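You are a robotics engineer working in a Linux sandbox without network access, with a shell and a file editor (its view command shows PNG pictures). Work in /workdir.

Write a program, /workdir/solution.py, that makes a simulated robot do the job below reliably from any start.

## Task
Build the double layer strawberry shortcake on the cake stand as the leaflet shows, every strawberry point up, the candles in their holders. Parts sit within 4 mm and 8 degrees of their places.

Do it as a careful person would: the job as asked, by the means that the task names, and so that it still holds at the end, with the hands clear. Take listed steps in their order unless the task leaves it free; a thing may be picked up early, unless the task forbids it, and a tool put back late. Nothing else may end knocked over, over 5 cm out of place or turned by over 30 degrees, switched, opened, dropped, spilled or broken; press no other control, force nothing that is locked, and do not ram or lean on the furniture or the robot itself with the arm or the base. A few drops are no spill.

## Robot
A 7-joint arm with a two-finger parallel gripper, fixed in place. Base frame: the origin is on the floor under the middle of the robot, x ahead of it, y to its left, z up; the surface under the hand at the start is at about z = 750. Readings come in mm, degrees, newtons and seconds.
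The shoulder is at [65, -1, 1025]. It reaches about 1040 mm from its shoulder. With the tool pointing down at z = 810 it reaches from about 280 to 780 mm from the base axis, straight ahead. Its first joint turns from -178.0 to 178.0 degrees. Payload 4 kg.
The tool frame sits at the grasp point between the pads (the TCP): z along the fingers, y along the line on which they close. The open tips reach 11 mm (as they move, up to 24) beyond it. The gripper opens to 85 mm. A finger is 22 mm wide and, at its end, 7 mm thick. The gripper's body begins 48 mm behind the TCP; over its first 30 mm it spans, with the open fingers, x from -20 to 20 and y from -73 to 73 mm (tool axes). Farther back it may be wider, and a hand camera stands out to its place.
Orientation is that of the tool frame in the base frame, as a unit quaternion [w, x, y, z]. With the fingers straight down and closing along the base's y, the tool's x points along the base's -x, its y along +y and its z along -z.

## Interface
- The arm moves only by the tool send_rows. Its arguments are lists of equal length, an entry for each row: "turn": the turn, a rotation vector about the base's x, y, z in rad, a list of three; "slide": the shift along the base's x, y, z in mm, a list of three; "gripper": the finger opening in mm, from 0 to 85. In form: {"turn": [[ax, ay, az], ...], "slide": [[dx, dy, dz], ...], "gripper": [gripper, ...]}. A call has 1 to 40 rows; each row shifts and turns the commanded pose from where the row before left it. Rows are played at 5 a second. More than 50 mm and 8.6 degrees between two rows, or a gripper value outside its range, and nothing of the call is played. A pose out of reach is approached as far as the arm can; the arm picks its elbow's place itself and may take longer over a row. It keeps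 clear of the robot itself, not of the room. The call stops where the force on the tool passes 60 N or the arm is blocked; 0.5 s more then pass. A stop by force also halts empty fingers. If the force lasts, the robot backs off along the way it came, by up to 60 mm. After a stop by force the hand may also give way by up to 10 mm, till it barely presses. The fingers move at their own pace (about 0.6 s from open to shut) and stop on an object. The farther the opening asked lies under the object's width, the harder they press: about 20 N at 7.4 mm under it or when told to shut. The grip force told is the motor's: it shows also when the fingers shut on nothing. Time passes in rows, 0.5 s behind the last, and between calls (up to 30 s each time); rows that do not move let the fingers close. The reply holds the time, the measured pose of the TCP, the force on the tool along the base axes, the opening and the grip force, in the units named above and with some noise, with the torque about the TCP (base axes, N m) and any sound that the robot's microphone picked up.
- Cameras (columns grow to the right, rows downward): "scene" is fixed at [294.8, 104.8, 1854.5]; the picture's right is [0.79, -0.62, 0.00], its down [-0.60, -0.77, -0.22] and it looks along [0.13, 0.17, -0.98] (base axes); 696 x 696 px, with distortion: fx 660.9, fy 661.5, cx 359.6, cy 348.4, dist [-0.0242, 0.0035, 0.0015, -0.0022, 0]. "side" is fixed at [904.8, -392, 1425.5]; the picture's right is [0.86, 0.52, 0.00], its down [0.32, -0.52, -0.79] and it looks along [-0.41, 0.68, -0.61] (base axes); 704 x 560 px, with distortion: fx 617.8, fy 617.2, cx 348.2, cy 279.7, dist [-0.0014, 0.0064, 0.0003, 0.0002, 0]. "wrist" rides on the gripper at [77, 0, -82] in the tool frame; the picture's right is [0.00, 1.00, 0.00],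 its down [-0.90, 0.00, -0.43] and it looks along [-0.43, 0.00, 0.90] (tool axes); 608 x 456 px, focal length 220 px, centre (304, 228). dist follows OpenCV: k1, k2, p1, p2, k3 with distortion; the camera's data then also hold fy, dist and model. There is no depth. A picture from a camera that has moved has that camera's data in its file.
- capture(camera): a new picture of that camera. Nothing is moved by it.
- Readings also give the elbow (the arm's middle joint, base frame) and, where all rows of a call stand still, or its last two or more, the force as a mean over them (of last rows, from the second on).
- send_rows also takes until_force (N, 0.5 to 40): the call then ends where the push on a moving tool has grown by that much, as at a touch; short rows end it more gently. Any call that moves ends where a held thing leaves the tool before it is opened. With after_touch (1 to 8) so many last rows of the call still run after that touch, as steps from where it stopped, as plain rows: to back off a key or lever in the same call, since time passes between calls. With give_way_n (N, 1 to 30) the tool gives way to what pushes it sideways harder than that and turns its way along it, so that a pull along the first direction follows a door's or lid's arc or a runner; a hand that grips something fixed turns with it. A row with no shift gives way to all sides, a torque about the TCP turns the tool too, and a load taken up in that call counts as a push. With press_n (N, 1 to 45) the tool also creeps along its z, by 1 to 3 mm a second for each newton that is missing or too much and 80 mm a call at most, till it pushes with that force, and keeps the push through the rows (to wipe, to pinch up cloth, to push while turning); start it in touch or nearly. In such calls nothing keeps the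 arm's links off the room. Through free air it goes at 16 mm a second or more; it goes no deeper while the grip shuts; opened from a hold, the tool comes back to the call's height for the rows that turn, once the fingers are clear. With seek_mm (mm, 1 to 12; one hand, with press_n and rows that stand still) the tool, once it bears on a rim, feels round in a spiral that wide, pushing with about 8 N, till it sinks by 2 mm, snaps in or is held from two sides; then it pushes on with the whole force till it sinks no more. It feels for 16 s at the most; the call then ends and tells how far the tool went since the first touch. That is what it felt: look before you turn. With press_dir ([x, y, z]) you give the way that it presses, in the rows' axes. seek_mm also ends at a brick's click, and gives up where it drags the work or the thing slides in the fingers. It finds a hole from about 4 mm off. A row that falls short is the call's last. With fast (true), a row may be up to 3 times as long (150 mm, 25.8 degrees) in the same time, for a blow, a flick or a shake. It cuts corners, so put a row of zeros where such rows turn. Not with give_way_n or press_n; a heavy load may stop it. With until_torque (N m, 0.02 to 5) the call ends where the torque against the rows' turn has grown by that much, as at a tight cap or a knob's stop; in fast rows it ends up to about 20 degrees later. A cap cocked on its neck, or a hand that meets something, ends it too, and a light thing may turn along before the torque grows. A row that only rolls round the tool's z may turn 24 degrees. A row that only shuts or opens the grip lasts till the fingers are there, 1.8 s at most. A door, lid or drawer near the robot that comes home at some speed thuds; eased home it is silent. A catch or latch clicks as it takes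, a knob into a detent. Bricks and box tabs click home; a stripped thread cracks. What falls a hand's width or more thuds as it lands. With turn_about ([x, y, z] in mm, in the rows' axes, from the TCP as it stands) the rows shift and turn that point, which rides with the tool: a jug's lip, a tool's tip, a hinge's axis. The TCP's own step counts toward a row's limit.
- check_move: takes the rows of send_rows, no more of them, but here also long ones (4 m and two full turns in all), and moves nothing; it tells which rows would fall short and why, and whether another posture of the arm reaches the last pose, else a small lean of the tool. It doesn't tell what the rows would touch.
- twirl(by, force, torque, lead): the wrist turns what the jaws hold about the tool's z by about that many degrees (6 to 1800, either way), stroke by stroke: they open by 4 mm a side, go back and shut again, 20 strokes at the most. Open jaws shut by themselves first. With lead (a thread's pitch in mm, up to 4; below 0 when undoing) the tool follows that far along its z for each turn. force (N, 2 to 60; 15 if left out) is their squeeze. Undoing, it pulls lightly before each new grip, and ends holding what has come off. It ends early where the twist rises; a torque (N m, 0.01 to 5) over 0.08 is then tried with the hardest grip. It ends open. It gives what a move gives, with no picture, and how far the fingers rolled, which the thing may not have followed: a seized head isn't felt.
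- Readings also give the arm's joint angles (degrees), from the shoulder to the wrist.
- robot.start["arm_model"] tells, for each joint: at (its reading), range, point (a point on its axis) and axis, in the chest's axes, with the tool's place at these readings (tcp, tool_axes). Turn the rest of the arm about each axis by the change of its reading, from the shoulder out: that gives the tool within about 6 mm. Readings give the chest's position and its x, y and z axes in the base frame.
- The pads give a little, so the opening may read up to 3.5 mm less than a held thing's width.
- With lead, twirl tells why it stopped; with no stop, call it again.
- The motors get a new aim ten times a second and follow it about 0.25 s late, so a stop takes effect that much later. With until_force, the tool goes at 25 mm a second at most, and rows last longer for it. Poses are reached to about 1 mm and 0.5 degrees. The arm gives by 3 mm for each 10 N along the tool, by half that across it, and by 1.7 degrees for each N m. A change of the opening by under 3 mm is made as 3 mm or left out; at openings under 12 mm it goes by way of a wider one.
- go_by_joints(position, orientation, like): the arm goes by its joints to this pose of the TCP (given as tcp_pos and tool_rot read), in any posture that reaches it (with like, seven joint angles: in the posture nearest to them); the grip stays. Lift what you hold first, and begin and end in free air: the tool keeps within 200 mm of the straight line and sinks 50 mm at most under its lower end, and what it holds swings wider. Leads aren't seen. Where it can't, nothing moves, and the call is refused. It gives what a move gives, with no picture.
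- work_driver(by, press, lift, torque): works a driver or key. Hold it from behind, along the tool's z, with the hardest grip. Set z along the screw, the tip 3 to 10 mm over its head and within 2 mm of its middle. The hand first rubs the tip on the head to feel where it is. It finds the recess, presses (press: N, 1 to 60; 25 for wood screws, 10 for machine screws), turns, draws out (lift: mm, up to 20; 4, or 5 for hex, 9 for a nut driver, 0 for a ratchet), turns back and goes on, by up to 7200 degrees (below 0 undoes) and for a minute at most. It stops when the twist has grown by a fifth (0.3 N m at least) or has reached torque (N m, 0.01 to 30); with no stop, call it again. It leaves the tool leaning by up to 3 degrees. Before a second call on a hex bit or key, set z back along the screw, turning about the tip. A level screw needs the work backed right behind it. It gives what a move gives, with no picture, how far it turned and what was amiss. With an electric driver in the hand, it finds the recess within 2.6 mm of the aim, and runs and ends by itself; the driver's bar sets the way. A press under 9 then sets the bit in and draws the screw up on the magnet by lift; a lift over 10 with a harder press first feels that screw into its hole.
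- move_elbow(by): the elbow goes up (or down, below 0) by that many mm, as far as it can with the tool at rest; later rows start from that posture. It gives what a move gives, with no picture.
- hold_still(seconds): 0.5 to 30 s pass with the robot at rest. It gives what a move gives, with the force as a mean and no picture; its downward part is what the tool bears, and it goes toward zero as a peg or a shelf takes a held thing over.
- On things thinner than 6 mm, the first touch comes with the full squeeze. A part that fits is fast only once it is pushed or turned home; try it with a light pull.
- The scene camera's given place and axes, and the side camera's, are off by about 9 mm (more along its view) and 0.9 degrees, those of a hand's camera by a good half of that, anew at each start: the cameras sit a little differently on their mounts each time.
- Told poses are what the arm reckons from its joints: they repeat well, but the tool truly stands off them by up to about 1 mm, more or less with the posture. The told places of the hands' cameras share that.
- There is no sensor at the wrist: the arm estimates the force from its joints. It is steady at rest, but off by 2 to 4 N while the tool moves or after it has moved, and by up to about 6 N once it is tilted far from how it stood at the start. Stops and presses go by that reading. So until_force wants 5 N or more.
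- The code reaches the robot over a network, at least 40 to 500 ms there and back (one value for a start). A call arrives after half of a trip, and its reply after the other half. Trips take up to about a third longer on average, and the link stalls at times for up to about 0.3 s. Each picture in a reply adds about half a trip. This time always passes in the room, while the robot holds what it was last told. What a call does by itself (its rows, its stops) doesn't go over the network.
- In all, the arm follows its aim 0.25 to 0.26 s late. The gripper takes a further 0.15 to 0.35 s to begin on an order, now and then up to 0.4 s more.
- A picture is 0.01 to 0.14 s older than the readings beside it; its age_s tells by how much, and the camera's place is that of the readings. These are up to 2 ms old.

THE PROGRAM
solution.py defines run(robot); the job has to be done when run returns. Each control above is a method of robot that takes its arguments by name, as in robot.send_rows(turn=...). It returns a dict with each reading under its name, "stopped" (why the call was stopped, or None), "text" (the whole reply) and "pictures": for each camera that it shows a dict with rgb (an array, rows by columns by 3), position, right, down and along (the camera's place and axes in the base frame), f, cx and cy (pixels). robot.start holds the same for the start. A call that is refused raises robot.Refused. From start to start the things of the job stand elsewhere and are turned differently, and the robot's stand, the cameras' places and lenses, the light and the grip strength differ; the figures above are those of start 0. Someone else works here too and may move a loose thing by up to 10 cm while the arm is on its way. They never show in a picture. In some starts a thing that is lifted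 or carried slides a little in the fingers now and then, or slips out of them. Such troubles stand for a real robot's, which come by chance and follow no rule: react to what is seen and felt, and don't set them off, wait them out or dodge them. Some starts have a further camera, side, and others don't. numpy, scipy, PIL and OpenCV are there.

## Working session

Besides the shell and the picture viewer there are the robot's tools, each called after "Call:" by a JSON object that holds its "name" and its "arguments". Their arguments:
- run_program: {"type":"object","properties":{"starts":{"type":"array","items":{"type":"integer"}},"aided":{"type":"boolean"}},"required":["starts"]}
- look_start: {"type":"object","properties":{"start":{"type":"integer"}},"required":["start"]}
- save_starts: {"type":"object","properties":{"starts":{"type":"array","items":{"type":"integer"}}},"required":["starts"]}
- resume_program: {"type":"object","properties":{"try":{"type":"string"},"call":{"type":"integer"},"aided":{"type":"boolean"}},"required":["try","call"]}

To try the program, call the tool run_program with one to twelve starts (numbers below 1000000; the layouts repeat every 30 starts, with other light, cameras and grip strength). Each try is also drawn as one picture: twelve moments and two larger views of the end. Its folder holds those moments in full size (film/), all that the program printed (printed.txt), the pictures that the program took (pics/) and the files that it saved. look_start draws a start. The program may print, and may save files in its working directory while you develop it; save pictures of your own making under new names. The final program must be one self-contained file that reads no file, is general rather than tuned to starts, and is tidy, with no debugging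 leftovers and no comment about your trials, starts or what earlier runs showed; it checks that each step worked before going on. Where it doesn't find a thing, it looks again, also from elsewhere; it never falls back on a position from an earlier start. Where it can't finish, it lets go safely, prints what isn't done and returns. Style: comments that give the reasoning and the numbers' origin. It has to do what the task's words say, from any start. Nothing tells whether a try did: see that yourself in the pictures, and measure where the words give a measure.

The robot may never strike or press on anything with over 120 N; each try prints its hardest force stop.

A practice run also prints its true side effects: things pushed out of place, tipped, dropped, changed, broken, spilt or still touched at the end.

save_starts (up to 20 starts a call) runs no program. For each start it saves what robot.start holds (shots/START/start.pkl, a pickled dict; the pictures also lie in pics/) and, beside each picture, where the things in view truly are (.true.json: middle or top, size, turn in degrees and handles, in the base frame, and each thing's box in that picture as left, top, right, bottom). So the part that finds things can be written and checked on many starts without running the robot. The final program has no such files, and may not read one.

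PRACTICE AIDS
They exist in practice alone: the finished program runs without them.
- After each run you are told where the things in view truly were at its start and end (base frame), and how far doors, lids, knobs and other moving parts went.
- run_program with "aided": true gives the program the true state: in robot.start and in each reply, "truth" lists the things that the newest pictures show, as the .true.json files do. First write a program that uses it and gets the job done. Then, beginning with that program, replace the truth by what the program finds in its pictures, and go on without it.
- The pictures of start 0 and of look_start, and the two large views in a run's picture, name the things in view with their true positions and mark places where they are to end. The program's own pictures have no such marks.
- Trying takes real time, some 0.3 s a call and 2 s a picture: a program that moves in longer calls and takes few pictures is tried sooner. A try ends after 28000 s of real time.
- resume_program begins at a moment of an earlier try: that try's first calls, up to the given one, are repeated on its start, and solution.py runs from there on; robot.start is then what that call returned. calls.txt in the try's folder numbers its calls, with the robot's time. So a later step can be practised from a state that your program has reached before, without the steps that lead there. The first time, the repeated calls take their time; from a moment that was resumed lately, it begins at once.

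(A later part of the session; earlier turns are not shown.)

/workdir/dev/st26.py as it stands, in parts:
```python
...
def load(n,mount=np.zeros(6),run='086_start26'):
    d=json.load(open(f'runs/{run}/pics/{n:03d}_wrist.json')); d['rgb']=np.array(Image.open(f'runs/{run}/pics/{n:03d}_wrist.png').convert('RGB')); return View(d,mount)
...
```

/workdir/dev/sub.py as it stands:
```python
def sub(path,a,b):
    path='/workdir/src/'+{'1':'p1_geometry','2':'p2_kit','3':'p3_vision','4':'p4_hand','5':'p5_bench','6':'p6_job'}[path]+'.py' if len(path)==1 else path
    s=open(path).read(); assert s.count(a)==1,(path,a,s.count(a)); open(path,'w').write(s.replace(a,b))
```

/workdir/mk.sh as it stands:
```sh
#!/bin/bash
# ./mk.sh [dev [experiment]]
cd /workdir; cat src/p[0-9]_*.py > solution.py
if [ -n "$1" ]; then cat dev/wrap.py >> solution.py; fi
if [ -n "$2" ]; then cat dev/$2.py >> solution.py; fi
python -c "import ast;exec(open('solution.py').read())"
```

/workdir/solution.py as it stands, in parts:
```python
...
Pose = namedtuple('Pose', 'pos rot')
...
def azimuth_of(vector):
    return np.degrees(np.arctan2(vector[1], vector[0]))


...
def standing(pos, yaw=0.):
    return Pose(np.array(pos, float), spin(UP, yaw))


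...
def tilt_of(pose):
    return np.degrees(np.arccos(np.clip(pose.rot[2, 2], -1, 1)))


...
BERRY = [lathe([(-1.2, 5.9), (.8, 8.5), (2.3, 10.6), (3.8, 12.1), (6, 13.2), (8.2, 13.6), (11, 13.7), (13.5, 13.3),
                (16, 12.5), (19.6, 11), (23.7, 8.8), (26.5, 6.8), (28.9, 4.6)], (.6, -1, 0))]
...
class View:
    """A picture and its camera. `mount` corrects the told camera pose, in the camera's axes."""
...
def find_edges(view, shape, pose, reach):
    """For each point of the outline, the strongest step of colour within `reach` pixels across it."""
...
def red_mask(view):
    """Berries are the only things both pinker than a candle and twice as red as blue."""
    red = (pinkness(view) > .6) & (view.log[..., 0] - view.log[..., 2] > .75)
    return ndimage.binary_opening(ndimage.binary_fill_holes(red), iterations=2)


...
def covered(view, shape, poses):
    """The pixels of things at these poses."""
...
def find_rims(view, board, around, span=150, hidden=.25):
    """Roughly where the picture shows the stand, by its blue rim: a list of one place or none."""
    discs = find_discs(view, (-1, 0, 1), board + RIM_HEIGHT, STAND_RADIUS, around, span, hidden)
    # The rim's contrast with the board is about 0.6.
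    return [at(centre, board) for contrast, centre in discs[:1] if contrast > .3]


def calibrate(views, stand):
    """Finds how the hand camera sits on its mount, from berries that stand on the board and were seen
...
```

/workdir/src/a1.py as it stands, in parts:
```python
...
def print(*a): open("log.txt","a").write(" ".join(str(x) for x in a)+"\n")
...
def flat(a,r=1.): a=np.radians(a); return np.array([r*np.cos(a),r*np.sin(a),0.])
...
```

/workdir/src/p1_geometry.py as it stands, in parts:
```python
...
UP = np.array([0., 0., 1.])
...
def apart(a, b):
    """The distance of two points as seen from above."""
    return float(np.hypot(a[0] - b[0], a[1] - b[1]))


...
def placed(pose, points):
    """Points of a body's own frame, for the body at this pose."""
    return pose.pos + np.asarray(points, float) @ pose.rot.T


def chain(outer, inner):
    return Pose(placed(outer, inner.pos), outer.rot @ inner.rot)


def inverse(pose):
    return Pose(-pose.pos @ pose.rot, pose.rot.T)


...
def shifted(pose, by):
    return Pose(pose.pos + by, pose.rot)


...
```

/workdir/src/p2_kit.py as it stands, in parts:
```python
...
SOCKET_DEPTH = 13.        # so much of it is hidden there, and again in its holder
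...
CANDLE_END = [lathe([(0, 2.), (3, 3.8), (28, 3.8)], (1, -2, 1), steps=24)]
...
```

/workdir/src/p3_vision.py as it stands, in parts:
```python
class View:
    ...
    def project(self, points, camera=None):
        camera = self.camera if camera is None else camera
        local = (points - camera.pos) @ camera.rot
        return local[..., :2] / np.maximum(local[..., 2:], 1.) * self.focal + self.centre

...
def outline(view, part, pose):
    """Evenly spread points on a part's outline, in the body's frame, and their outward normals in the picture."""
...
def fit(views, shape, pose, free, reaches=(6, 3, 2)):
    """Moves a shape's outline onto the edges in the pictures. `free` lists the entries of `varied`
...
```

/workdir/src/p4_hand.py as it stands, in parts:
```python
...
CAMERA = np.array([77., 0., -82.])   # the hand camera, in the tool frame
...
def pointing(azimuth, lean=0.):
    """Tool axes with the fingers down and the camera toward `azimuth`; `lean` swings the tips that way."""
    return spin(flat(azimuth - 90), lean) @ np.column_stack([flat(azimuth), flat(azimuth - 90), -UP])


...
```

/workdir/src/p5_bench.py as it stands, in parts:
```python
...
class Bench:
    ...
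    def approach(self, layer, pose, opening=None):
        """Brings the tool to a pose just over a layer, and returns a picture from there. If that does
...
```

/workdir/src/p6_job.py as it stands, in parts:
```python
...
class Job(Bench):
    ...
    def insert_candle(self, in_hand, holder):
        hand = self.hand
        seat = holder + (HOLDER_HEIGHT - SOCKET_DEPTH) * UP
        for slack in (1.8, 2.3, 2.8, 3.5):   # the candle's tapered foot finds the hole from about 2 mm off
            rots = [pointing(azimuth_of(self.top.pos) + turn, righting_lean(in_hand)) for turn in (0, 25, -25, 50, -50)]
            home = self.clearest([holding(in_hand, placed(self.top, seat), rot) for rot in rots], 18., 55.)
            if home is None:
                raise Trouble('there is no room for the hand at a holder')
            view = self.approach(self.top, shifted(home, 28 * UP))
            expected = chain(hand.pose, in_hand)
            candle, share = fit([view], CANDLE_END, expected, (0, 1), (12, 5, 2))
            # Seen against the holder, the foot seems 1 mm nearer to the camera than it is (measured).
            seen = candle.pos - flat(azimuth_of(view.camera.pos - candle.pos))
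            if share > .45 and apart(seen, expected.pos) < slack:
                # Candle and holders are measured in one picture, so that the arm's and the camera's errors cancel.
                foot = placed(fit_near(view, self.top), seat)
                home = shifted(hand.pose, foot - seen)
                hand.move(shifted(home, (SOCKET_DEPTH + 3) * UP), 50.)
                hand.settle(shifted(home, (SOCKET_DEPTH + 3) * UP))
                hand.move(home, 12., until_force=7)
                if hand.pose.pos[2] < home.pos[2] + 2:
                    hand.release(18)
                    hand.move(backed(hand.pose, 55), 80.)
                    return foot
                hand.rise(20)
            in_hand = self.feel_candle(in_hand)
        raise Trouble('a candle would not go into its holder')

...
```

```bash
cd /workdir; cat > dev/o328.py <<'E'
exec(open('/workdir/solution.py').read())
import json,sys,pickle
from PIL import Image
np.set_printoptions(precision=2,suppress=True)
d='/workdir/runs/100_start328/pics/'
def V(k,m=np.zeros(6)):
    p=json.load(open(d+f'{k:03d}_wrist.json')); p['rgb']=np.array(Image.open(d+f'{k:03d}_wrist.png').convert('RGB')); return View(p,m)
def tool(v):
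    R=np.column_stack([[0,1,0],[-.9,0,-.43],[-.43,0,.9]]); R=Rotation.from_matrix(R).as_matrix()
    rot=v.told.rot@R.T
    return Pose(v.told.pos-rot@CAMERA,rot)
if __name__=='__main__':
    board=761.9
    v0=V(4); st=find_rims(v0,board,np.array([540,360,0.]),300); print(st)
    views=[V(k) for k in (4,13,15,19,22,25,28,31,34)]
    m,b=calibrate(views,standing(st[0])); print(m,len(b)); pickle.dump(m,open('/tmp/m328.pk','wb'))
    for k in (421,430,434,436,440,443,447,449):
        t=tool(V(k,m)); print(k,t.pos,'az',azimuth_of(t.rot[:,0]),'lean',180-tilt_of(t))
E
python dev/o328.py; grep -n "^CAMERA\|^TIP" src/p4_hand.py
```

```text
[array([553.3, 369.3, 761.9])]
[-2.6   4.36  3.85  0.15  0.06  0.15] 14
421 [451.92 199.28 956.57] az 29.496590707934196 lean 19.788255025148345
430 [561.41 326.25 980.33] az 29.488559918865782 lean 20.49798803531658
434 [364.01 584.43 866.39] az 58.111784980618154 lean 20.413828029496358
436 [560.11 326.88 980.74] az 29.62428371311588 lean 20.479067200536036
440 [363.81 584.03 866.71] az 58.15207012710818 lean 20.65777961250862
443 [561.25 326.51 981.12] az 29.270557600396025 lean 20.116817376682604
447 [363.33 584.47 866.64] az 58.031497389906214 lean 19.961540193382575
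449 [561.24 327.07 980.65] az 29.589004776832223 lean 20.074887397175274
6:CAMERA = np.array([77., 0., -82.])   # the hand camera, in the tool frame
7:TIP = 23.5                           # nearly shut fingers reach so far beyond the TCP
```

```bash
cd /workdir; cat > dev/o328b.py <<'E'
exec(open('/workdir/dev/o328.py').read().split("if __name__")[0])
m=pickle.load(open('/tmp/m328.pk','rb'))
rot=pointing(29.5,20); in_hand=chain(inverse(Pose(np.array([0,0,56.]),rot)),standing(np.zeros(3)))
M=[]
for k in (430,434,436,440,443,447,449):
    v=V(k,m); t=tool(v); e=chain(t,in_hand)
    c,s=fit([v],CANDLE_END,e,(0,1),(12,5,2))
    print(k,'exp',e.pos,'moved (tool)',(c.pos-e.pos)@t.rot,'share',round(s,2), 'view angle', np.degrees(np.arctan2(apart(v.camera.pos,e.pos),v.camera.pos[2]-e.pos[2])).round(1))
    im=cv2.resize(np.array(Image.open(d+f'{k:03d}_wrist.png').convert('RGB'))[225:295,279:329],None,fx=6,fy=6,interpolation=cv2.INTER_CUBIC)
    for P,col in((e,(0,255,0)),(c,(0,255,255))):
        for p in v.project(placed(P,outline(v,CANDLE_END[0],P)[0])): cv2.circle(im,tuple(((p-[279,225]+.5)*6).round().astype(int).tolist()),1,col,-1)
    M.append(im)
Image.fromarray(np.hstack(M[:4])).save('/tmp/m2.png')
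E
python dev/o328b.py
```

```text
430 exp [561.9  326.38 924.33] moved (tool) [ 3.25 -0.27  1.18] share 0.46 view angle 13.8
434 exp [364.31 584.73 810.39] moved (tool) [0.06 0.39 0.02] share 0.64 view angle 13.9
436 exp [560.57 327.02 924.75] moved (tool) [4.12 0.49 1.5 ] share 0.47 view angle 13.8
440 exp [363.87 584.75 810.72] moved (tool) [0.06 0.42 0.02] share 0.64 view angle 13.6
443 exp [561.36 326.54 925.12] moved (tool) [3.73 0.43 1.36] share 0.54 view angle 14.2
447 exp [363.39 584.39 810.64] moved (tool) [0.03 0.4  0.01] share 0.61 view angle 14.3
449 exp [561.27 327.16 924.65] moved (tool) [3.26 0.47 1.19] share 0.46 view angle 14.2
```

View /tmp/m2.png

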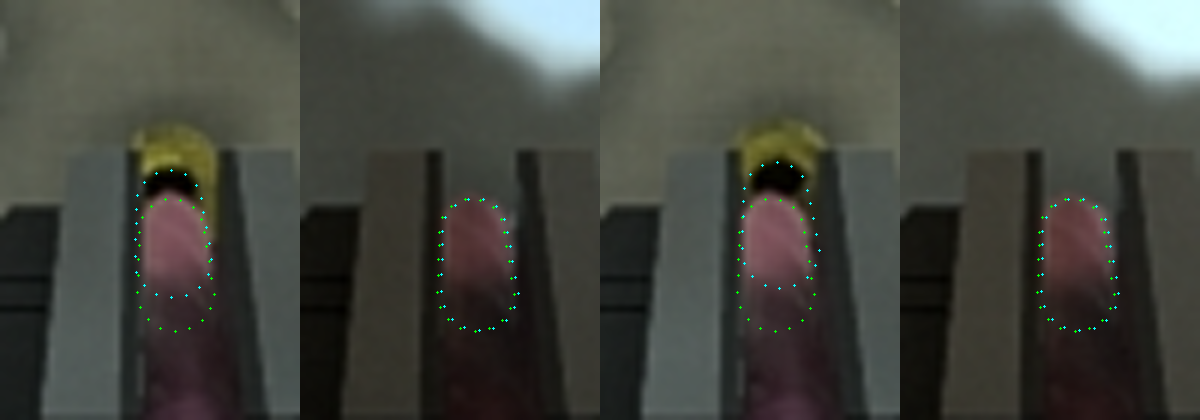

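```bash
cd /workdir; python - <<'E'
exec(open('dev/sub.py').read())
sub('6', """            view = self.approach(self.top, shifted(home, 28 * UP))
            expected = chain(hand.pose, in_hand)
""", """            # With its foot 15 mm over the holder, an upright hand sees it against the rim, 8.4 mm from the middle.
            # A leaning hand keeps as far aside, or it would see it against the dark hole, which passes for wax.
            sight = home.rot @ (in_hand.pos - CAMERA)
            aside = flat(azimuth_of(sight), max(8.4 - 15 * np.hypot(*sight[:2]) / abs(sight[2]), 0))
            view = self.approach(self.top, shifted(home, (SOCKET_DEPTH + 15) * UP + aside))
            expected = chain(hand.pose, in_hand)
""")
E
cat > dev/g25.py <<'E'

_cl=Job.clearest; FORCE=[20,35,20]
def cl(self,poses,*a,**k):
    if sys._getframe(1).f_code.co_name=='pick_candle':
        want=FORCE[min(len(self.fixed['candle']),2)]
        poses=[p for p in poses if 180-tilt_of(p)>want-1]
    return _cl(self,poses,*a,**k)
Job.clearest=cl
E
./mk.sh dev g25
```

```text
(no output)
```

Call:
{"name": "run_program", "arguments": {"starts": [328,360,361,362]}}

```text
start 328: the program ran to its end; ended at 936 s after 470 calls; force stops 0; side effects: none; picture: runs/101_start328/film.png
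truly, at the start (base frame, mm): cake stand middle [547.0, 365.0, 777.0], turned -45.0 degrees; bottom sponge layer middle [363.0, 584.0, 825.0], turned -35.0 degrees; top sponge layer middle [767.0, 181.0, 816.0], turned -35.0 degrees; hulled strawberry middle [298.0, 349.0, 777.0], turned -45.0 degrees; hulled strawberry middle [319.0, 421.0, 777.0], turned 2.0 degrees; hulled strawberry middle [244.0, 397.0, 777.0], turned 49.0 degrees; hulled strawberry middle [268.0, 471.0, 777.0], turned 96.0 degrees; hulled strawberry middle [197.0, 451.0, 777.0], turned 143.0 degrees; hulled strawberry middle [212.0, 518.0, 777.0], turned -170.0 degrees; hulled strawberry middle [148.0, 504.0, 777.0], turned -123.0 degrees; hulled strawberry middle [530.0, 114.0, 777.0], turned -76.0 degrees; hulled strawberry middle [600.0, 133.0, 777.0], turned -29.0 degrees; hulled strawberry middle [585.0, 67.0, 777.0], turned 18.0 degrees; hulled strawberry middle [650.0, 81.0, 777.0], turned 65.0 degrees; hulled strawberry middle [633.0, 14.0, 777.0], turned 112.0 degrees; hulled strawberry middle [705.0, 34.0, 777.0], turned 159.0 degrees
truly, at the end (base frame, mm): cake stand middle [547.0, 365.0, 777.0], turned -45.0 degrees; bottom sponge layer middle [548.0, 365.0, 821.0], turned -45.0 degrees; top sponge layer middle [549.0, 366.0, 883.0], turned -45.0 degrees; hulled strawberry middle [548.0, 289.0, 840.0], turned -60.0 degrees; hulled strawberry middle [495.0, 312.0, 840.0], turned -19.0 degrees; hulled strawberry middle [472.0, 366.0, 840.0], turned 28.0 degrees; hulled strawberry middle [494.0, 419.0, 840.0], turned 76.0 degrees; hulled strawberry middle [548.0, 441.0, 840.0], turned 115.0 degrees; hulled strawberry middle [603.0, 418.0, 840.0], turned 157.0 degrees;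 hulled strawberry middle [624.0, 365.0, 840.0], turned -166.0 degrees; hulled strawberry middle [601.0, 311.0, 840.0], turned -60.0 degrees; hulled strawberry middle [498.0, 416.0, 911.0], turned -1.0 degrees; hulled strawberry middle [618.0, 384.0, 911.0], turned 44.0 degrees; hulled strawberry middle [531.0, 297.0, 911.0], turned 87.0 degrees; hulled strawberry middle [568.0, 436.0, 911.0], turned 148.0 degrees; hulled strawberry middle [479.0, 346.0, 911.0], turned -168.0 degrees
Stopped, as a candle would not go into its holder. Not done: the candles, the last check

start 360: the program ran to its end; ended at 892 s after 417 calls; force stops 0; side effects: none; picture: runs/101_start360/film.png
truly, at the start (base frame, mm): cake stand middle [547.0, 365.0, 777.0], turned -45.0 degrees; bottom sponge layer middle [363.0, 584.0, 825.0], turned -35.0 degrees; top sponge layer middle [767.0, 181.0, 816.0], turned -35.0 degrees; hulled strawberry middle [298.0, 349.0, 777.0], turned -45.0 degrees; hulled strawberry middle [319.0, 421.0, 777.0], turned 2.0 degrees; hulled strawberry middle [244.0, 397.0, 777.0], turned 49.0 degrees; hulled strawberry middle [268.0, 471.0, 777.0], turned 96.0 degrees; hulled strawberry middle [196.0, 451.0, 777.0], turned 143.0 degrees; hulled strawberry middle [212.0, 518.0, 777.0], turned -170.0 degrees; hulled strawberry middle [148.0, 504.0, 777.0], turned -123.0 degrees; hulled strawberry middle [530.0, 114.0, 777.0], turned -76.0 degrees; hulled strawberry middle [600.0, 133.0, 777.0], turned -29.0 degrees; hulled strawberry middle [585.0, 67.0, 777.0], turned 18.0 degrees; hulled strawberry middle [650.0, 81.0, 777.0], turned 65.0 degrees; hulled strawberry middle [633.0, 14.0, 777.0], turned 112.0 degrees; hulled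 strawberry middle [705.0, 34.0, 777.0], turned 159.0 degrees
truly, at the end (base frame, mm): cake stand middle [547.0, 365.0, 777.0], turned -45.0 degrees; bottom sponge layer middle [547.0, 365.0, 821.0], turned -45.0 degrees; top sponge layer middle [548.0, 365.0, 883.0], turned -45.0 degrees; hulled strawberry middle [548.0, 289.0, 840.0], turned -67.0 degrees; hulled strawberry middle [494.0, 311.0, 840.0], turned -18.0 degrees; hulled strawberry middle [471.0, 365.0, 840.0], turned 28.0 degrees; hulled strawberry middle [494.0, 419.0, 840.0], turned 75.0 degrees; hulled strawberry middle [548.0, 441.0, 840.0], turned 116.0 degrees; hulled strawberry middle [602.0, 417.0, 840.0], turned 157.0 degrees; hulled strawberry middle [622.0, 365.0, 840.0], turned -166.0 degrees; hulled strawberry middle [601.0, 312.0, 840.0], turned -60.0 degrees; hulled strawberry middle [498.0, 416.0, 911.0], turned 0.0 degrees; hulled strawberry middle [617.0, 384.0, 911.0], turned 42.0 degrees; hulled strawberry middle [530.0, 296.0, 911.0], turned 87.0 degrees; hulled strawberry middle [567.0, 435.0, 911.0], turned 149.0 degrees; hulled strawberry middle [478.0, 346.0, 911.0], turned -168.0 degrees
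The cake is built.

start 361: the program ran to its end; ended at 748 s after 416 calls; force stops 0; side effects: none; picture: runs/101_start361/film.png
truly, at the start (base frame, mm): cake stand middle [544.0, 365.0, 777.0], turned -45.0 degrees; bottom sponge layer middle [361.0, 585.0, 825.0], turned -35.0 degrees; top sponge layer middle [763.0, 181.0, 816.0], turned -35.0 degrees; hulled strawberry middle [295.0, 349.0, 777.0], turned -45.0 degrees; hulled strawberry middle [316.0, 421.0, 777.0], turned 2.0 degrees; hulled strawberry middle [241.0, 397.0, 777.0], turned 49.0 degrees; hulled strawberry middle [265.0, 472.0, 777.0], turned 96.0 degrees; hulled strawberry middle [194.0, 452.0, 777.0], turned 143.0 degrees; hulled strawberry middle [210.0, 519.0, 777.0], turned -170.0 degrees; hulled strawberry middle [145.0, 505.0, 777.0], turned -123.0 degrees; hulled strawberry middle [526.0, 114.0, 777.0], turned -76.0 degrees; hulled strawberry middle [596.0, 133.0, 777.0], turned -29.0 degrees; hulled strawberry middle [581.0, 67.0, 777.0], turned 18.0 degrees; hulled strawberry middle [646.0, 81.0, 777.0], turned 65.0 degrees; hulled strawberry middle [630.0, 14.0, 777.0], turned 112.0 degrees; hulled strawberry middle [701.0, 34.0, 777.0], turned 159.0 degrees
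truly, at the end (base frame, mm): cake stand middle [544.0, 365.0, 777.0], turned -45.0 degrees; bottom sponge layer middle [543.0, 365.0, 821.0], turned -45.0 degrees; top sponge layer middle [544.0, 365.0, 883.0], turned -45.0 degrees; hulled strawberry middle [543.0, 288.0, 840.0], turned -68.0 degrees; hulled strawberry middle [491.0, 311.0, 840.0], turned -19.0 degrees; hulled strawberry middle [468.0, 366.0, 840.0], turned 28.0 degrees; hulled strawberry middle [490.0, 420.0, 840.0], turned 75.0 degrees; hulled strawberry middle [543.0, 441.0, 840.0], turned 115.0 degrees; hulled strawberry middle [597.0, 418.0, 840.0], turned 156.0 degrees; hulled strawberry middle [619.0, 366.0, 840.0], turned -167.0 degrees; hulled strawberry middle [598.0, 312.0, 840.0], turned -61.0 degrees; hulled strawberry middle [494.0, 416.0, 911.0], turned -1.0 degrees; hulled strawberry middle [613.0, 384.0, 911.0], turned 43.0 degrees; hulled strawberry middle [526.0, 295.0, 911.0], turned 88.0 degrees; hulled strawberry middle [562.0, 435.0, 911.0], turned 149.0 degrees; hulled strawberry middle [474.0, 347.0, 911.0], turned -168.0 degrees
Stopped, as a candle would not go into its holder. Not done: the candles, the last check

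start 362: the program ran to its end; ended at 453 s after 265 calls; force stops 0; side effects: none; picture: runs/101_start362/film.png
truly, at the start (base frame, mm): cake stand middle [532.0, 380.0, 777.0], turned -44.0 degrees; bottom sponge layer middle [346.0, 597.0, 825.0], turned -34.0 degrees; top sponge layer middle [753.0, 198.0, 816.0], turned -34.0 degrees; hulled strawberry middle [282.0, 361.0, 777.0], turned -44.0 degrees; hulled strawberry middle [303.0, 433.0, 777.0], turned 3.0 degrees; hulled strawberry middle [228.0, 408.0, 777.0], turned 50.0 degrees; hulled strawberry middle [251.0, 483.0, 777.0], turned 97.0 degrees; hulled strawberry middle [180.0, 462.0, 777.0], turned 144.0 degrees; hulled strawberry middle [196.0, 529.0, 777.0], turned -169.0 degrees; hulled strawberry middle [131.0, 515.0, 777.0], turned -122.0 degrees; hulled strawberry middle [517.0, 129.0, 777.0], turned -75.0 degrees; hulled strawberry middle [587.0, 148.0, 777.0], turned -28.0 degrees; hulled strawberry middle [572.0, 82.0, 777.0], turned 19.0 degrees; hulled strawberry middle [637.0, 97.0, 777.0], turned 66.0 degrees; hulled strawberry middle [621.0, 30.0, 777.0], turned 113.0 degrees; hulled strawberry middle [693.0, 51.0, 777.0], turned 160.0 degrees
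truly, at the end (base frame, mm): cake stand middle [532.0, 380.0, 777.0], turned -44.0 degrees; bottom sponge layer middle [532.0, 380.0, 821.0], turned -45.0 degrees; top sponge layer middle [753.0, 198.0, 816.0], turned -34.0 degrees; hulled strawberry middle [282.0, 361.0, 777.0], turned -44.0 degrees; hulled strawberry middle [303.0, 433.0, 777.0], turned 3.0 degrees; hulled strawberry middle [228.0, 408.0, 777.0], turned 50.0 degrees; hulled strawberry middle [478.0, 433.0, 840.0], turned 76.0 degrees; hulled strawberry middle [532.0, 456.0, 840.0], turned 115.0 degrees; hulled strawberry middle [585.0, 433.0, 840.0], turned 157.0 degrees; hulled strawberry middle [607.0, 381.0, 840.0], turned -166.0 degrees; hulled strawberry middle [517.0, 129.0, 777.0], turned -75.0 degrees; hulled strawberry middle [587.0, 148.0, 777.0], turned -28.0 degrees; hulled strawberry middle [572.0, 82.0, 777.0], turned 19.0 degrees; hulled strawberry middle [637.0, 97.0, 777.0], turned 66.0 degrees; hulled strawberry middle [621.0, 30.0, 777.0], turned 113.0 degrees; hulled strawberry middle [693.0, 51.0, 777.0], turned 160.0 degrees
Stopped, as a berry could not be placed. Not done: the eight lower berries, the top layer, the six upper berries, the candles, the last check
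```

```bash
cd /workdir; for s in 328 361 360; do echo == $s; awk '/> place_candle/{f=1} f' runs/101_start$s/log.txt | grep -E "^> place_c|fit insert|fit feel|STOP|RAISE|seated|pick_lying" | cut -c1-150 | head -24; done
```

```text
== 328
> place_candle c405 t785
    fit insert_candle CANDLE_END [563.1 381.6 923.8] moved [ 0.1  0.6 -0. ] yaw -0.6 tilt 0.7 share 0.68 
    fit seated CANDLE_TOP [567.3 384.7 895.9] moved [0.7 0.  0. ] yaw 0.0 tilt 0.0 share 0.90 
> place_candle c422 t820
    fit insert_candle CANDLE_END [548.7 333.  937.8] moved [-0.2 -2.3  0. ] yaw -29.6 tilt 0.5 share 0.50 
  STOP feel_candle stopped in row 18: the force on the tool changed by as much  [363.3, 584.2, 846.5] 7.7 25.1
    fit feel_candle CANDLE_END [364.6 582.6 810.1] moved [ 0.6 -2.1  0. ] yaw -5.8 tilt 0.6 share 0.64 
    fit feel_candle CANDLE [343.7 586.5 810.5] moved [-20.9   3.9   0.4] yaw -7.1 tilt 20.0 share 0.71 
    fit insert_candle CANDLE_END [550.5 349.3 940.9] moved [-3.1  4.3  1.6] yaw -27.7 tilt 16.4 share 0.25 
  STOP feel_candle stopped in row 20: the force on the tool changed by as much  [377.3, 572.9, 846.4] 7.7 24.6
    fit feel_candle CANDLE_END [372.4 577.3 805.9] moved [ 9.9 -6.9 -3.7] yaw -3.7 tilt 16.8 share 0.34 
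    fit feel_candle CANDLE [376.8 574.6 804.3] moved [ 4.4 -2.7 -1.6] yaw -4.0 tilt 14.2 share 0.27 
    fit insert_candle CANDLE_END [559.5 346.8 924.8] moved [-1.   3.3  0.8] yaw -28.1 tilt 14.1 share 0.47 
  STOP feel_candle stopped in row 25: the force on the tool changed by as much  [362.8, 582.0, 846.0] 7.7 24.8
    fit feel_candle CANDLE_END [360.8 585.9 810.3] moved [-3.1  1.6  0.9] yaw -3.6 tilt 13.9 share 0.37 
    fit feel_candle CANDLE [363.8 584.  809.4] moved [ 3.  -1.9 -0.9] yaw -3.7 tilt 12.5 share 0.32 
    fit insert_candle CANDLE_END [559.5 346.9 925.2] moved [-1.4  2.7  0.7] yaw -28.3 tilt 12.4 share 0.56 
  STOP insert_candle stopped in row 10: the force on the tool changed by as much  [553.1, 334.7, 957.8] 7.7 25.1
  STOP feel_candle stopped in row 19: the force on the tool changed by as much  [363.3, 582.1, 845.9] 7.7 25.0
    fit feel_candle CANDLE_END [362.  585.9 809.8] moved [-1.9  1.3  0.5] yaw -3.6 tilt 12.6 share 0.46 
    fit feel_candle CANDLE [364.4 584.7 809.2] moved [ 2.4 -1.2 -0.6] yaw -3.6 tilt 12.2 share 0.35 
  RAISE insert_candle Trouble('a candle would not go into its holder')
  RAISE place_candle Trouble('a candle would not go into its holder')
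  STOP let_go stopped in row 16: the force on the tool changed by as much  [363.4, 581.7, 846.0] 7.7 24.9
== 361
> place_candle c363 t635
    fit insert_candle CANDLE_END [559.7 380.8 922.9] moved [ 0.4 -0.2 -0. ] yaw 0.4 tilt 0.1 share 0.74 
    fit seated CANDLE_TOP [561.9 384.  895.3] moved [0.5 0.9 0. ] yaw 0.0 tilt 0.0 share 0.94 
> place_candle c381 t666
    fit insert_candle CANDLE_END [542.5 331.2 936.7] moved [-1.2 -1.7 -0. ] yaw -30.2 tilt 0.5 share 0.60 
  STOP feel_candle stopped in row 18: the force on the tool changed by as much  [359.3, 583.9, 845.9] 7.7 22.0
    fit feel_candle CANDLE_END [359.3 581.3 809.3] moved [-0.4 -2.2 -0. ] yaw -5.1 tilt 0.1 share 0.60 
    fit feel_candle CANDLE [359.7 583.9 809.2] moved [ 0.3  2.6 -0.1] yaw -5.2 tilt 2.9 share 0.84 
    fit insert_candle CANDLE_END [540.3 330.9 922.9] moved [-2.7 -3.3  0. ] yaw -30.2 tilt 0.5 share 0.61 
  STOP feel_candle stopped in row 19: the force on the tool changed by as much  [358.0, 580.5, 845.9] 7.7 21.8
    fit feel_candle CANDLE_END [359.1 580.1 809.3] moved [-1.4 -3.7 -0. ] yaw -5.6 tilt 0.3 share 0.47 
    fit feel_candle CANDLE [345.3 598.8 808. ] moved [-13.8  18.6  -1.3] yaw -4.4 tilt 20.4 share 0.30 
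    fit insert_candle CANDLE_END [549.8 339.4 922.2] moved [ 6.1  1.4 -0.8] yaw -30.7 tilt 19.1 share 0.38 
  STOP feel_candle stopped in row 19: the force on the tool changed by as much  [378.1, 573.2, 846.0] 7.7 21.5
    fit feel_candle CANDLE_END [359.  580.3 808.7] moved [-0.6 -3.1 -0.4] yaw -6.5 tilt 18.9 share 0.12 
    fit feel_candle CANDLE [357.1 583.8 809.9] moved [-1.9  3.5  1.1] yaw -6.2 tilt 21.8 share 0.34 
    fit insert_candle CANDLE_END [550.9 340.1 921.6] moved [ 6.7 -0.3 -1.5] yaw -28.6 tilt 21.1 share 0.29 
  STOP feel_candle stopped in row 17: the force on the tool changed by as much  [378.0, 568.7, 847.1] 7.7 22.3
    fit feel_candle CANDLE_END [361.7 582.8 808.4] moved [ 1.6 -1.  -0.7] yaw -4.0 tilt 21.3 share 0.17 
    fit feel_candle CANDLE [362.4 582.6 808.1] moved [ 0.7 -0.2 -0.3] yaw -4.5 tilt 18.6 share 0.40 
  RAISE insert_candle Trouble('a candle would not go into its holder')
  RAISE place_candle Trouble('a candle would not go into its holder')
  STOP let_go stopped in row 17: the force on the tool changed by as much  [377.8, 569.0, 847.2] 7.7 21.9
== 360
> place_candle c344 t728
    fit insert_candle CANDLE_END [563.8 380.9 923.6] moved [0.9 0.2 0. ] yaw 0.0 tilt 0.4 share 0.55 
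    fit seated CANDLE_TOP [566.9 382.5 895.6] moved [0.8 0.1 0. ] yaw 0.0 tilt 0.0 share 0.94 
> place_candle c358 t760
    fit insert_candle CANDLE_END [543.8 332.1 937. ] moved [-4.6 -0.9 -0. ] yaw -30.0 tilt 0.7 share 0.53 
  STOP feel_candle stopped in row 19: the force on the tool changed by as much  [363.0, 583.9, 846.1] 7.6 34.8
    fit feel_candle CANDLE_END [359.6 580.9 809.1] moved [-3.8 -2.5 -0. ] yaw -5.5 tilt 0.5 share 0.47 
    fit feel_candle CANDLE [362.4 583.9 809.1] moved [ 2.8  3.1 -0. ] yaw -5.5 tilt 0.4 share 0.55 
    fit insert_candle CANDLE_END [543.8 331.9 923.6] moved [-4.8 -1.7  0. ] yaw -29.7 tilt 0.5 share 0.62 
  STOP feel_candle stopped in row 18: the force on the tool changed by as much  [363.9, 582.5, 846.1] 7.6 34.6
    fit feel_candle CANDLE_END [360.4 579.5 809.1] moved [-3.5 -3.6 -0. ] yaw -5.3 tilt 0.2 share 0.60 
    fit feel_candle CANDLE [364.  582.8 809.1] moved [ 3.7  3.2 -0. ] yaw -5.3 tilt 0.3 share 0.52 
    fit insert_candle CANDLE_END [542.6 332.2 923.5] moved [-4.4 -1.2 -0. ] yaw -30.1 tilt 0.4 share 0.52 
  STOP feel_candle stopped in row 19: the force on the tool changed by as much  [364.4, 582.8, 846.0] 7.6 34.8
    fit feel_candle CANDLE_END [361.4 580.  809.3] moved [-2.4 -2.7  0. ] yaw -5.3 tilt 0.3 share 0.63 
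    fit feel_candle CANDLE [364.1 582.8 809.3] moved [ 2.7  2.8 -0. ] yaw -5.3 tilt 2.5 share 0.57 
    fit insert_candle CANDLE_END [547.4 334.  923.5] moved [-0.1  0.2  0. ] yaw -29.9 tilt 0.5 share 0.51 
    fit seated CANDLE_TOP [555.1 337.2 895.6] moved [ 0.9 -0.5  0. ] yaw 0.0 tilt 0.0 share 0.95 
> place_candle c394 t847
    fit insert_candle CANDLE_END [518.1 369.1 934.6] moved [0.6 0.3 0. ] yaw 0.0 tilt 0.1 share 0.63 
    fit seated CANDLE_TOP [521.8 370.4 895.6] moved [ 0.5 -0.2  0. ] yaw 0.0 tilt 0.0 share 0.82 
    fit seated CANDLE_TOP [567.8 382.8 895.6] moved [1.7 0.4 0. ] yaw 0.0 tilt 0.0 share 0.93 
    fit seated CANDLE_TOP [555.7 338.2 895.6] moved [1.5 0.5 0. ] yaw 0.0 tilt 0.0 share 0.95 
    fit seated CANDLE_TOP [522.8 370.8 895.6] moved [1.5 0.2 0. ] yaw 0.0 tilt 0.0 share 0.92 
```

```bash
cd /workdir; awk '/> fill/{n++} n>=5' runs/101_start362/log.txt | grep -v "lead" | cut -c1-190 | head -70; sed -n 279,396p src/p6_job.py
```

```text
    def stray_grasp(self, berry):
        """A grasp for a berry that lies any way, or None; and the shift that it needs before it can be lifted, or None."""
        # With the camera on the side of the point, leaning the hand outward turns the point up.
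        azimuth, leans = azimuth_of(berry.rot[:, 2]), (-20, 0, 25) if tilt_of(berry) > 60 else (0, 25, -20)
        if berry.pos[2] > self.board + DISH_HEIGHT:
            # Between the cream and the other berries there is just room for the pads; brushing them does no harm.
            poses = berry_grasps(berry, azimuth, leans, (0, 3, -3, 6, -6))
            return next(filter(None, (self.clearest(poses, NARROW, 25., margin) for margin in (1.5, .5, -.7))), None), None
        grasp = self.clearest(berry_grasps(berry, azimuth, leans), NARROW, 25.)
        if grasp is not None:
            return grasp, None
        # It has rolled against the stand, a tin or a layer. The very edge of the pads, 11 mm from their middle, draws it out.
        middle = placed(berry, 14 * UP)
        beside, _ = min(self.floors(), key=lambda floor: abs(apart(floor[0], middle) - floor[1]))
        away = azimuth_of(middle - beside)
        rots = [rot for lean in (0, 20, 40) for rot in (pointing(away + 180, lean), pointing(away, -lean))]
        poses = [backed(Pose(middle + flat(away, aside), rot), BERRY_GRIP - 14) for aside in np.arange(3, 10.1, .5) for rot in rots]
        for way_out in (flat(away, 30), flat(away, 15), flat(away, 7)):
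            grasp = self.clearest(poses, NARROW, 25., way_out=way_out)
            if grasp is not None:
                break
        return grasp, way_out

    def recover_berry(self):
        """Finds a berry that fell or was moved and makes it the next to be taken, standing it up if need be."""
        hand = self.hand
        for _ in range(6):
            berry = self.find_stray(BERRIES)
            if berry is None:
                return
            foot = placed(berry, 13 * UP) - 13 * UP
            if tilt_of(berry) < 12 and self.clearest(berry_grasps(standing(foot), azimuth_of(foot)), 40., 25.) is not None:
                self.loose['berry'].insert(0, foot)
                return
            grasp, way_out = self.stray_grasp(berry)
            if grasp is None:
                if way_out is not None and self.loose['berry']:
                    return   # on the board it can wait; there is more room once the top layer has left its tin
                raise Trouble('a fallen berry lies where the fingers have no room')
            try:
                self.travel(backed(grasp, 50), NARROW)
                hand.move(backed(grasp, 30))
                in_hand = self.take_berry(berry, grasp)
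                if way_out is None:
                    hand.move(backed(grasp, 25), 60.)
                    self.put_on_tin(BERRY, in_hand)
                    continue
                hand.move(shifted(grasp, way_out), 30.)
                hand.release(40)
                hand.move(backed(hand.pose, 45), 60.)
            except Trouble:
                if hand.confirm:   # only empty fingers can try again
                    raise
            self.look_down(berry.pos, 150.)

    def pick_berry(self, twist):
        """Takes the next standing berry. Returns its pose in the tool frame."""
        loose = self.loose['berry']
        if not loose:
            self.recover_berry()
        if not loose:
            raise Trouble('no loose berry was found')
        berry = standing(loose.pop(0))
        grasp = self.clearest(berry_grasps(berry, azimuth_of(berry.pos) + twist), 40., 25.)
        if grasp is None:
            raise Dropped('the berry cannot be taken from above')
        self.travel(shifted(grasp, 60 * UP), 40.)
        seen, share = fit([self.look()], BERRY, berry, (0, 1))
        if share < .55 or apart(seen.pos, berry.pos) > 4:
            raise Dropped('the berry is no longer where it was')
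        in_hand = self.take_berry(seen, shifted(grasp, seen.pos - berry.pos))
        self.hand.rise(25)
        return in_hand

    def place_berry(self, layer, place):
        """Returns where the berry then stands."""
        hand = self.hand
        goal = placed(layer, place)
        # Between peaks and next to holders, the fingers have room on the line through the cake's middle.
        rot = pointing(facing(azimuth_of(goal - layer.pos) + 90, goal))
        in_hand = self.pick_berry(twist_of(Pose(goal, rot)))
        view = self.approach(layer, holding(in_hand, goal + 40 * UP, rot))
        if not self.shows_held(view, in_hand):
            hand.forget()
            raise Dropped('the berry is not in the fingers')
        # A ring leaves about 1.2 mm of play. It is measured in one picture with the berry, so that errors cancel.
        goal, expected = placed(fit_near(view, layer, place), place), chain(hand.pose, in_hand)
        berry, _ = fit([view], BERRY, expected, (0, 1), (10, 5, 2))
        if apart(berry.pos, expected.pos) > 1.3:   # it may have slid down, and then its size in the picture tells how far
            berry = min(berry, fit([view], BERRY, berry, (0, 1, 2), (4, 2, 2))[0], key=lambda pose: pose.pos[2])
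        down = shifted(hand.pose, goal - berry.pos)
        hand.move(shifted(down, 9 * UP), 50.)
        hand.settle(shifted(down, 9 * UP))
        hand.move(shifted(down, .5 * UP), 30.)
        hand.release(37)
        hand.rise(45)
        berry, share = fit([self.look()], BERRY, standing(goal), (0, 1))
        if share < .55:
            raise Dropped('the berry does not stand in its place')
        return berry.pos

    def fill(self, layer, place):
        """A berry that stands 2 mm off is taken up and set down again; with the layer's own error
        that keeps it well within 4 mm. The slack grows with each try."""
        slack = 2.
        for _ in range(10):
            try:
                foot = self.place_berry(layer, place)
            except Dropped:
                self.recover_berry()
                continue
            if apart(foot, placed(layer, place)) < slack:
                self.fixed['berry'].append(foot)
                return
            self.loose['berry'].insert(0, foot)
            slack = min(slack + .4, 3.)
        raise Trouble('a berry could not be placed')
```

```bash
cd /workdir; grep -n "> fill\|RAISE" runs/101_start362/log.txt | cut -c1-120 | tail -30; n=$(grep -n "> fill" runs/101_start362/log.txt | tail -1 | cut -d: -f1); sed -n "$n,\$p" runs/101_start362/log.txt | grep -v lead | cut -c1-200 | head -40; ls runs/101_start362/*.pkl | tail -45 | xargs -n1 basename | tr '\n' ' '
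```

```text
69:> fill c49 t132
89:> fill c74 t173
103:> fill c91 t203
120:> fill c110 t234
145:  RAISE place_berry Dropped('the berry does not stand in its place')
156:  RAISE place_berry Dropped('the berry is no longer where it was')
167:  RAISE place_berry Dropped('the berry is no longer where it was')
178:  RAISE place_berry Dropped('the berry is no longer where it was')
189:  RAISE place_berry Dropped('the berry is no longer where it was')
200:  RAISE place_berry Dropped('the berry is no longer where it was')
211:  RAISE place_berry Dropped('the berry is no longer where it was')
222:  RAISE place_berry Dropped('the berry is no longer where it was')
233:  RAISE place_berry Dropped('the berry is no longer where it was')
271:  RAISE place_berry Dropped('the berry does not stand in its place')
279:  RAISE fill Trouble('a berry could not be placed')
> fill c110 t234
> place_berry c110 t234
#26 c112 t238 pick_berry [250.9, 482.7, 853.7] w40.3/0.0 F [1.7, -0.8, 2.7]
    fit pick_berry BERRY [250.7 483.4 762.1] moved [-0.2  0.   0. ] yaw 0.0 tilt 0.0 share 0.81 
  STOP take_berry stopped in row 1: the held thing left the tool; the commande [250.8, 482.6, 793.0] 27.5 0.0
  grip take_berry -1 -> 27.5/0.1 Fz 1.2
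  grip take_berry 33.3 -> 33.6/0.1 Fz 0.9
  grip take_berry 27.0 -> 27.3/0.5 Fz 1.0
  grip take_berry -1 -> 27.3/0.5 Fz 1.0
  grip take_berry 33.3 -> 32.8/0.0 Fz 1.0
  grip take_berry 26.8 -> 27.3/0.1 Fz 1.1
  grip take_berry -1 -> 27.3/0.5 Fz 1.2
  grip take_berry 33.3 -> 33.2/0.1 Fz 1.1
  grip take_berry 26.5 -> 27.3/0.1 Fz 1.1
  grip take_berry -1 -> 27.3/0.0 Fz 1.0
  grip take_berry 33.3 -> 33.2/0.1 Fz 1.1
  grip take_berry 26.2 -> 26.9/1.2 Fz 1.3
  grip take_berry -1 -> 26.9/0.9 Fz 0.9
#27 c133 t266 place_berry [477.4, 432.9, 900.3] w26.9/1.3 F [-0.3, -1.4, 3.0]
    fit approach BOTTOM [532.3 379.2 824.3] moved [ 0.1 -1.3  0. ] yaw 0.5 tilt 0.0 share 0.38 
    fit place_berry BERRY [477.6 433.7 869.4] moved [ 0.1 -0.1 -0. ] yaw -20.4 tilt 0.2 share 0.65 
  grip place_berry 37.0 -> 37.6/0.2 Fz 2.2
#28 c141 t278 place_berry [477.0, 432.4, 900.4] w37.6/0.1 F [0.9, -0.7, 2.4]
    fit place_berry BERRY [477.5 432.4 824.3] moved [-0.5 -1.3  0. ] yaw 0.0 tilt 0.0 share 0.48 
  RAISE place_berry Dropped('the berry does not stand in its place')
> recover_berry c141 t278
#29 c142 t278 find_stray [477.0, 432.4, 900.4] w37.6/0.1 F [0.9, -0.7, 2.4]
> inspect c142 t278
#30 c144 t281 inspect [333.7, 450.7, 908.4] w60.5/0.0 F [0.1, -0.7, 2.7]
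#31 c146 t284 inspect [473.9, 429.2, 909.6] w60.5/0.0 F [0.0, -1.9, 3.1]
#32 c148 t287 inspect [480.1, 286.9, 908.9] w60.5/0.1 F [-1.0, -0.4, 2.8]
  = inspect [478.  431.9 825.1] yaw 0.0 axis [ 1.1  8.  99.7] []
> place_berry c148 t287
#33 c150 t291 pick_berry [478.1, 432.9, 915.2] w40.3/0.0 F [-0.3, -1.6, 2.0]
    fit pick_berry BERRY [477.2 433.4 825.1] moved [-1.   0.4  0. ] yaw 0.0 tilt 0.0 share 0.51 
  RAISE place_berry Dropped('the berry is no longer where it was')
> recover_berry c150 t291
#34 c151 t291 find_stray [478.1, 432.9, 915.2] w40.3/0.0 F [-0.3, -1.6, 2.0]
> inspect c151 t291
#35 c153 t294 inspect [333.5, 450.3, 909.4] w60.5/0.1 F [-0.8, -1.6, 2.8]
035_inspect.pkl 036_inspect.pkl 037_inspect.pkl 038_pick_berry.pkl 039_find_stray.pkl 040_inspect.pkl 041_inspect.pkl 042_inspect.pkl 043_pick_berry.pkl 044_find_stray.pkl 045_inspect.pkl 046_inspect.pkl 047_inspect.pkl 048_pick_berry.pkl 049_find_stray.pkl 050_inspect.pkl 051_inspect.pkl 052_inspect.pkl 053_pick_berry.pkl 054_find_stray.pkl 055_inspect.pkl 056_inspect.pkl 057_inspect.pkl 058_pick_berry.pkl 059_find_stray.pkl 060_inspect.pkl 061_inspect.pkl 062_inspect.pkl 063_pick_berry.pkl 064_find_stray.pkl 065_inspect.pkl 066_inspect.pkl 067_inspect.pkl 068_pick_berry.pkl 069_find_stray.pkl 070_inspect.pkl 071_inspect.pkl 072_inspect.pkl 073_pick_berry.pkl 074_place_berry.pkl 075_place_berry.pkl 076_find_stray.pkl 077_inspect.pkl 078_inspect.pkl 079_inspect.pkl 
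```

```bash
cd /workdir; sed -n 215,304p src/p5_bench.py
```

```text
            self.stand = shifted(self.stand, by)
            self.fixed = {name: [foot + by for foot in feet] for name, feet in self.fixed.items()}
            if layer is self.top:
                self.bottom.note(shifted(self.bottom, by))
        self.travel(shifted(pose, by), opening)
        return self.look()

    def survey(self):
        views = [self.overview(), self.feel_height()]
        self.calibrate_camera(views)
        on_tin = self.board + TIN_HEIGHT + LAYER_THICKNESS
        self.find_layer(self.top, on_tin)
        self.find_stand()
        self.find_layer(self.bottom, on_tin)
        self.heading = azimuth_of(self.top.pos - self.bottom.pos)
        self.behind = flat(facing(self.heading + 90, self.stand.pos))
        self.find_candles(views)
        if len(self.loose['candle']) < len(HOLDERS):
            self.find_candles(self.lookouts())
        if len(self.loose['candle']) >= len(HOLDERS):
            self.headway = 30.   # now only a berry can turn up where none was
        # The berries beside the bottom layer go first: that frees the way to its tin.
        self.loose['berry'].sort(key=lambda spot: -apart(spot, self.top.pos))

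    # ----- things that are not where they should be -----

    def unknown(self, view, kind):
        """The patches of this kind's colour that no known thing accounts for."""
        known = covered(view, kind.shape, map(standing, self.loose[kind.name] + self.fixed[kind.name]))
        return blobs(kind.mask(view) & ~ndimage.binary_dilation(known, iterations=3), 25)

    def on_bench(self, spot):
        return apart(spot, self.stand.pos) < 550 and (spot - self.stand.pos) @ self.behind < LEAFLET

    def find_candles(self, views):
        """Notes the candles that stand in their sockets."""
        foot = self.board + CANDLE_FOOT
        for view in views:
            for patch in self.unknown(view, CANDLES):
                # The middle of what shows of such a candle is 41 mm above its foot.
                candle, share = fit([view], CANDLE_TOP, standing(at(view.on_level(patch.mean(axis=0), foot + 41), foot)), (0, 1), (4, 2))
                if share > .7 and self.on_bench(candle.pos) and all(apart(candle.pos, other) > 20 for other in self.loose['candle']):
                    self.loose['candle'].append(candle.pos)
            if len(self.loose['candle']) >= len(HOLDERS):
                return

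    def sightings(self, view, kind):
        """Where the unknown things of this kind lie that the picture shows."""
        spots = []
        for patch in self.unknown(view, kind):
            pixel = patch.mean(axis=0)
            hits = [view.on_level(pixel, top[2] + kind.radius) for top, _ in self.floors()]
            hits = [hit for hit, (top, radius) in zip(hits, self.floors()) if apart(hit, top) < radius]
            spot = max(hits + [view.on_level(pixel, self.board + kind.radius)], key=lambda hit: hit[2])
            x, y, depth = (spot - view.camera.pos) @ view.camera.rot
            area = len(patch) * (depth / view.focal[0]) ** 2 * depth / np.linalg.norm([x, y, depth])
            if area > kind.area and self.on_bench(spot) and sum(apart(spot, other) < 25 for other in self.dismissed) < 2:
                spots.append(spot)
        return spots

    def inspect(self, kind, spot):
        """The pose of a thing that may lie any way, from views on three sides of it, or None."""
        for turn in (0, 60):
            azimuth = azimuth_of(spot) + turn
            views, patches = [], []
            for ahead, aside in ((-25, 110), (65, 0), (-25, -110)):
                self.travel(camera_at(spot + flat(azimuth, ahead) + flat(azimuth + 90, aside) + 160 * UP, azimuth, 5), 60.)
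                view = self.look()
                misses = [(apart(view.on_level(patch.mean(axis=0), spot[2]), spot), patch) for patch in self.unknown(view, kind)]
                near = [patch for miss, patch in misses if miss < 60]
                if near:
                    views.append(view)
                    patches.append(max(near, key=len))
            if len(views) > 1:
                pose, share = kind.fit(views, patches)
                if share > .5:
                    return pose
        self.dismissed.append(spot)
        return None

    def find_stray(self, kind):
        """Looks for a thing that fell or was moved: from here first, then from all round. Returns its pose, or None."""
        for view in itertools.chain([self.look()], self.lookouts()):
            for spot in self.sightings(view, kind):
                pose = self.inspect(kind, spot)
                if pose is not None:
                    return pose
        return None
```

```bash
cd /workdir; grep -h "fit p.*BERRY" runs/101_start362/log.txt | sed 's/.*fit //; s/yaw.*share/share/' | cut -c1-110; cat > dev/o362.py <<'E'
exec(open('/workdir/solution.py').read().split('# ---- development')[0])
import pickle,glob
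from PIL import Image
def V(f):
    d=pickle.load(open(f,'rb')); p=dict(d['pic']); p['rgb']=cv2.imdecode(d['png'],1); return View(p,d['mount']),d,p['rgb']
if __name__=='__main__':
    M=[]
    for f,pos in (('028_place_berry',(477.5,432.4,824.3)),('033_pick_berry',(477.2,433.4,825.1)),('075_place_berry',(477.5,432.4,824.3))):
        v,d,rgb=V(f'/workdir/runs/101_start362/{f}.pkl'); P,s=fit([v],BERRY,standing(pos),(0,1))
        c=v.project(P.pos+15*UP).round().astype(int)-35
        im=cv2.resize(rgb[c[1]:c[1]+70,c[0]:c[0]+70],None,fx=6,fy=6,interpolation=cv2.INTER_CUBIC)
        e=find_edges(v,BERRY,P,2)
        for p in v.project(placed(P,e.points)): cv2.circle(im,tuple(((p-c+.5)*6).round().astype(int).tolist()),2,(0,255,0),-1)
        for p in e.pixels: cv2.circle(im,tuple(((p-c+.5)*6).round().astype(int).tolist()),1,(0,255,255),-1)
        m=covered(v,BERRY,[P]); print(f,s,np.round(e.weights.mean(),2),red_mask(v)[m].mean()); M.append(im)
    Image.fromarray(np.hstack(M)).save('/tmp/m3.png')
E
python dev/o362.py
```

```text
pick_berry BERRY [130.7 514.8 762.1] moved [ 0.4 -0.4  0. ] share 0.87 
place_berry BERRY [608.7 380.5 870. ] moved [ 0.2 -0.  -0. ] share 0.78 
place_berry BERRY [607.5 381.3 824.3] moved [-0.6  0.3  0. ] share 0.76 
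pick_berry BERRY [195.1 529.9 762.1] moved [-0.   0.1  0. ] share 0.92 
place_berry BERRY [585.1 435.4 870.1] moved [0.1 0.4 0. ] share 0.77 
place_berry BERRY [584.9 434.1 824.3] moved [-0.5 -0.5  0. ] share 0.79 
pick_berry BERRY [179.9 462.7 762.1] moved [-0.   0.2  0. ] share 0.92 
place_berry BERRY [532.1 457.2 870.3] moved [ 0.   0.8 -0. ] share 0.81 
place_berry BERRY [531.1 455.9 824.3] moved [-0.3 -0.5  0. ] share 0.76 
pick_berry BERRY [250.7 483.4 762.1] moved [-0.2  0.   0. ] share 0.81 
place_berry BERRY [477.6 433.7 869.4] moved [ 0.1 -0.1 -0. ] share 0.65 
place_berry BERRY [477.5 432.4 824.3] moved [-0.5 -1.3  0. ] share 0.48 
pick_berry BERRY [477.2 433.4 825.1] moved [-1.   0.4  0. ] share 0.51 
pick_berry BERRY [477.3 433.7 824.9] moved [-0.8  0.7  0. ] share 0.47 
pick_berry BERRY [477.3 433.5 825.2] moved [-0.7  0.7  0. ] share 0.51 
pick_berry BERRY [477.2 433.6 825.1] moved [-0.7  0.8  0. ] share 0.51 
pick_berry BERRY [477.8 432.7 825.3] moved [-0.4 -0.2  0. ] share 0.53 
pick_berry BERRY [477.3 433.6 825.4] moved [-1.   0.8  0. ] share 0.54 
pick_berry BERRY [477.3 433.2 825.2] moved [-0.9  0.3  0. ] share 0.50 
pick_berry BERRY [477.2 433.4 825.2] moved [-0.9  0.7  0. ] share 0.48 
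pick_berry BERRY [477.2 433.6 825.3] moved [-0.8  0.8  0. ] share 0.56 
place_berry BERRY [478.2 434.2 869.8] moved [0.3 0.2 0. ] share 0.66 
place_berry BERRY [477.3 432.4 824.3] moved [-0.6 -1.2  0. ] share 0.51 
028_place_berry 0.4759563539331986 0.89 0.5984990619136961
033_pick_berry 0.5073872366565667 0.9 0.6182212581344902
075_place_berry 0.48546123454722995 0.92 0.6043643263757116
```

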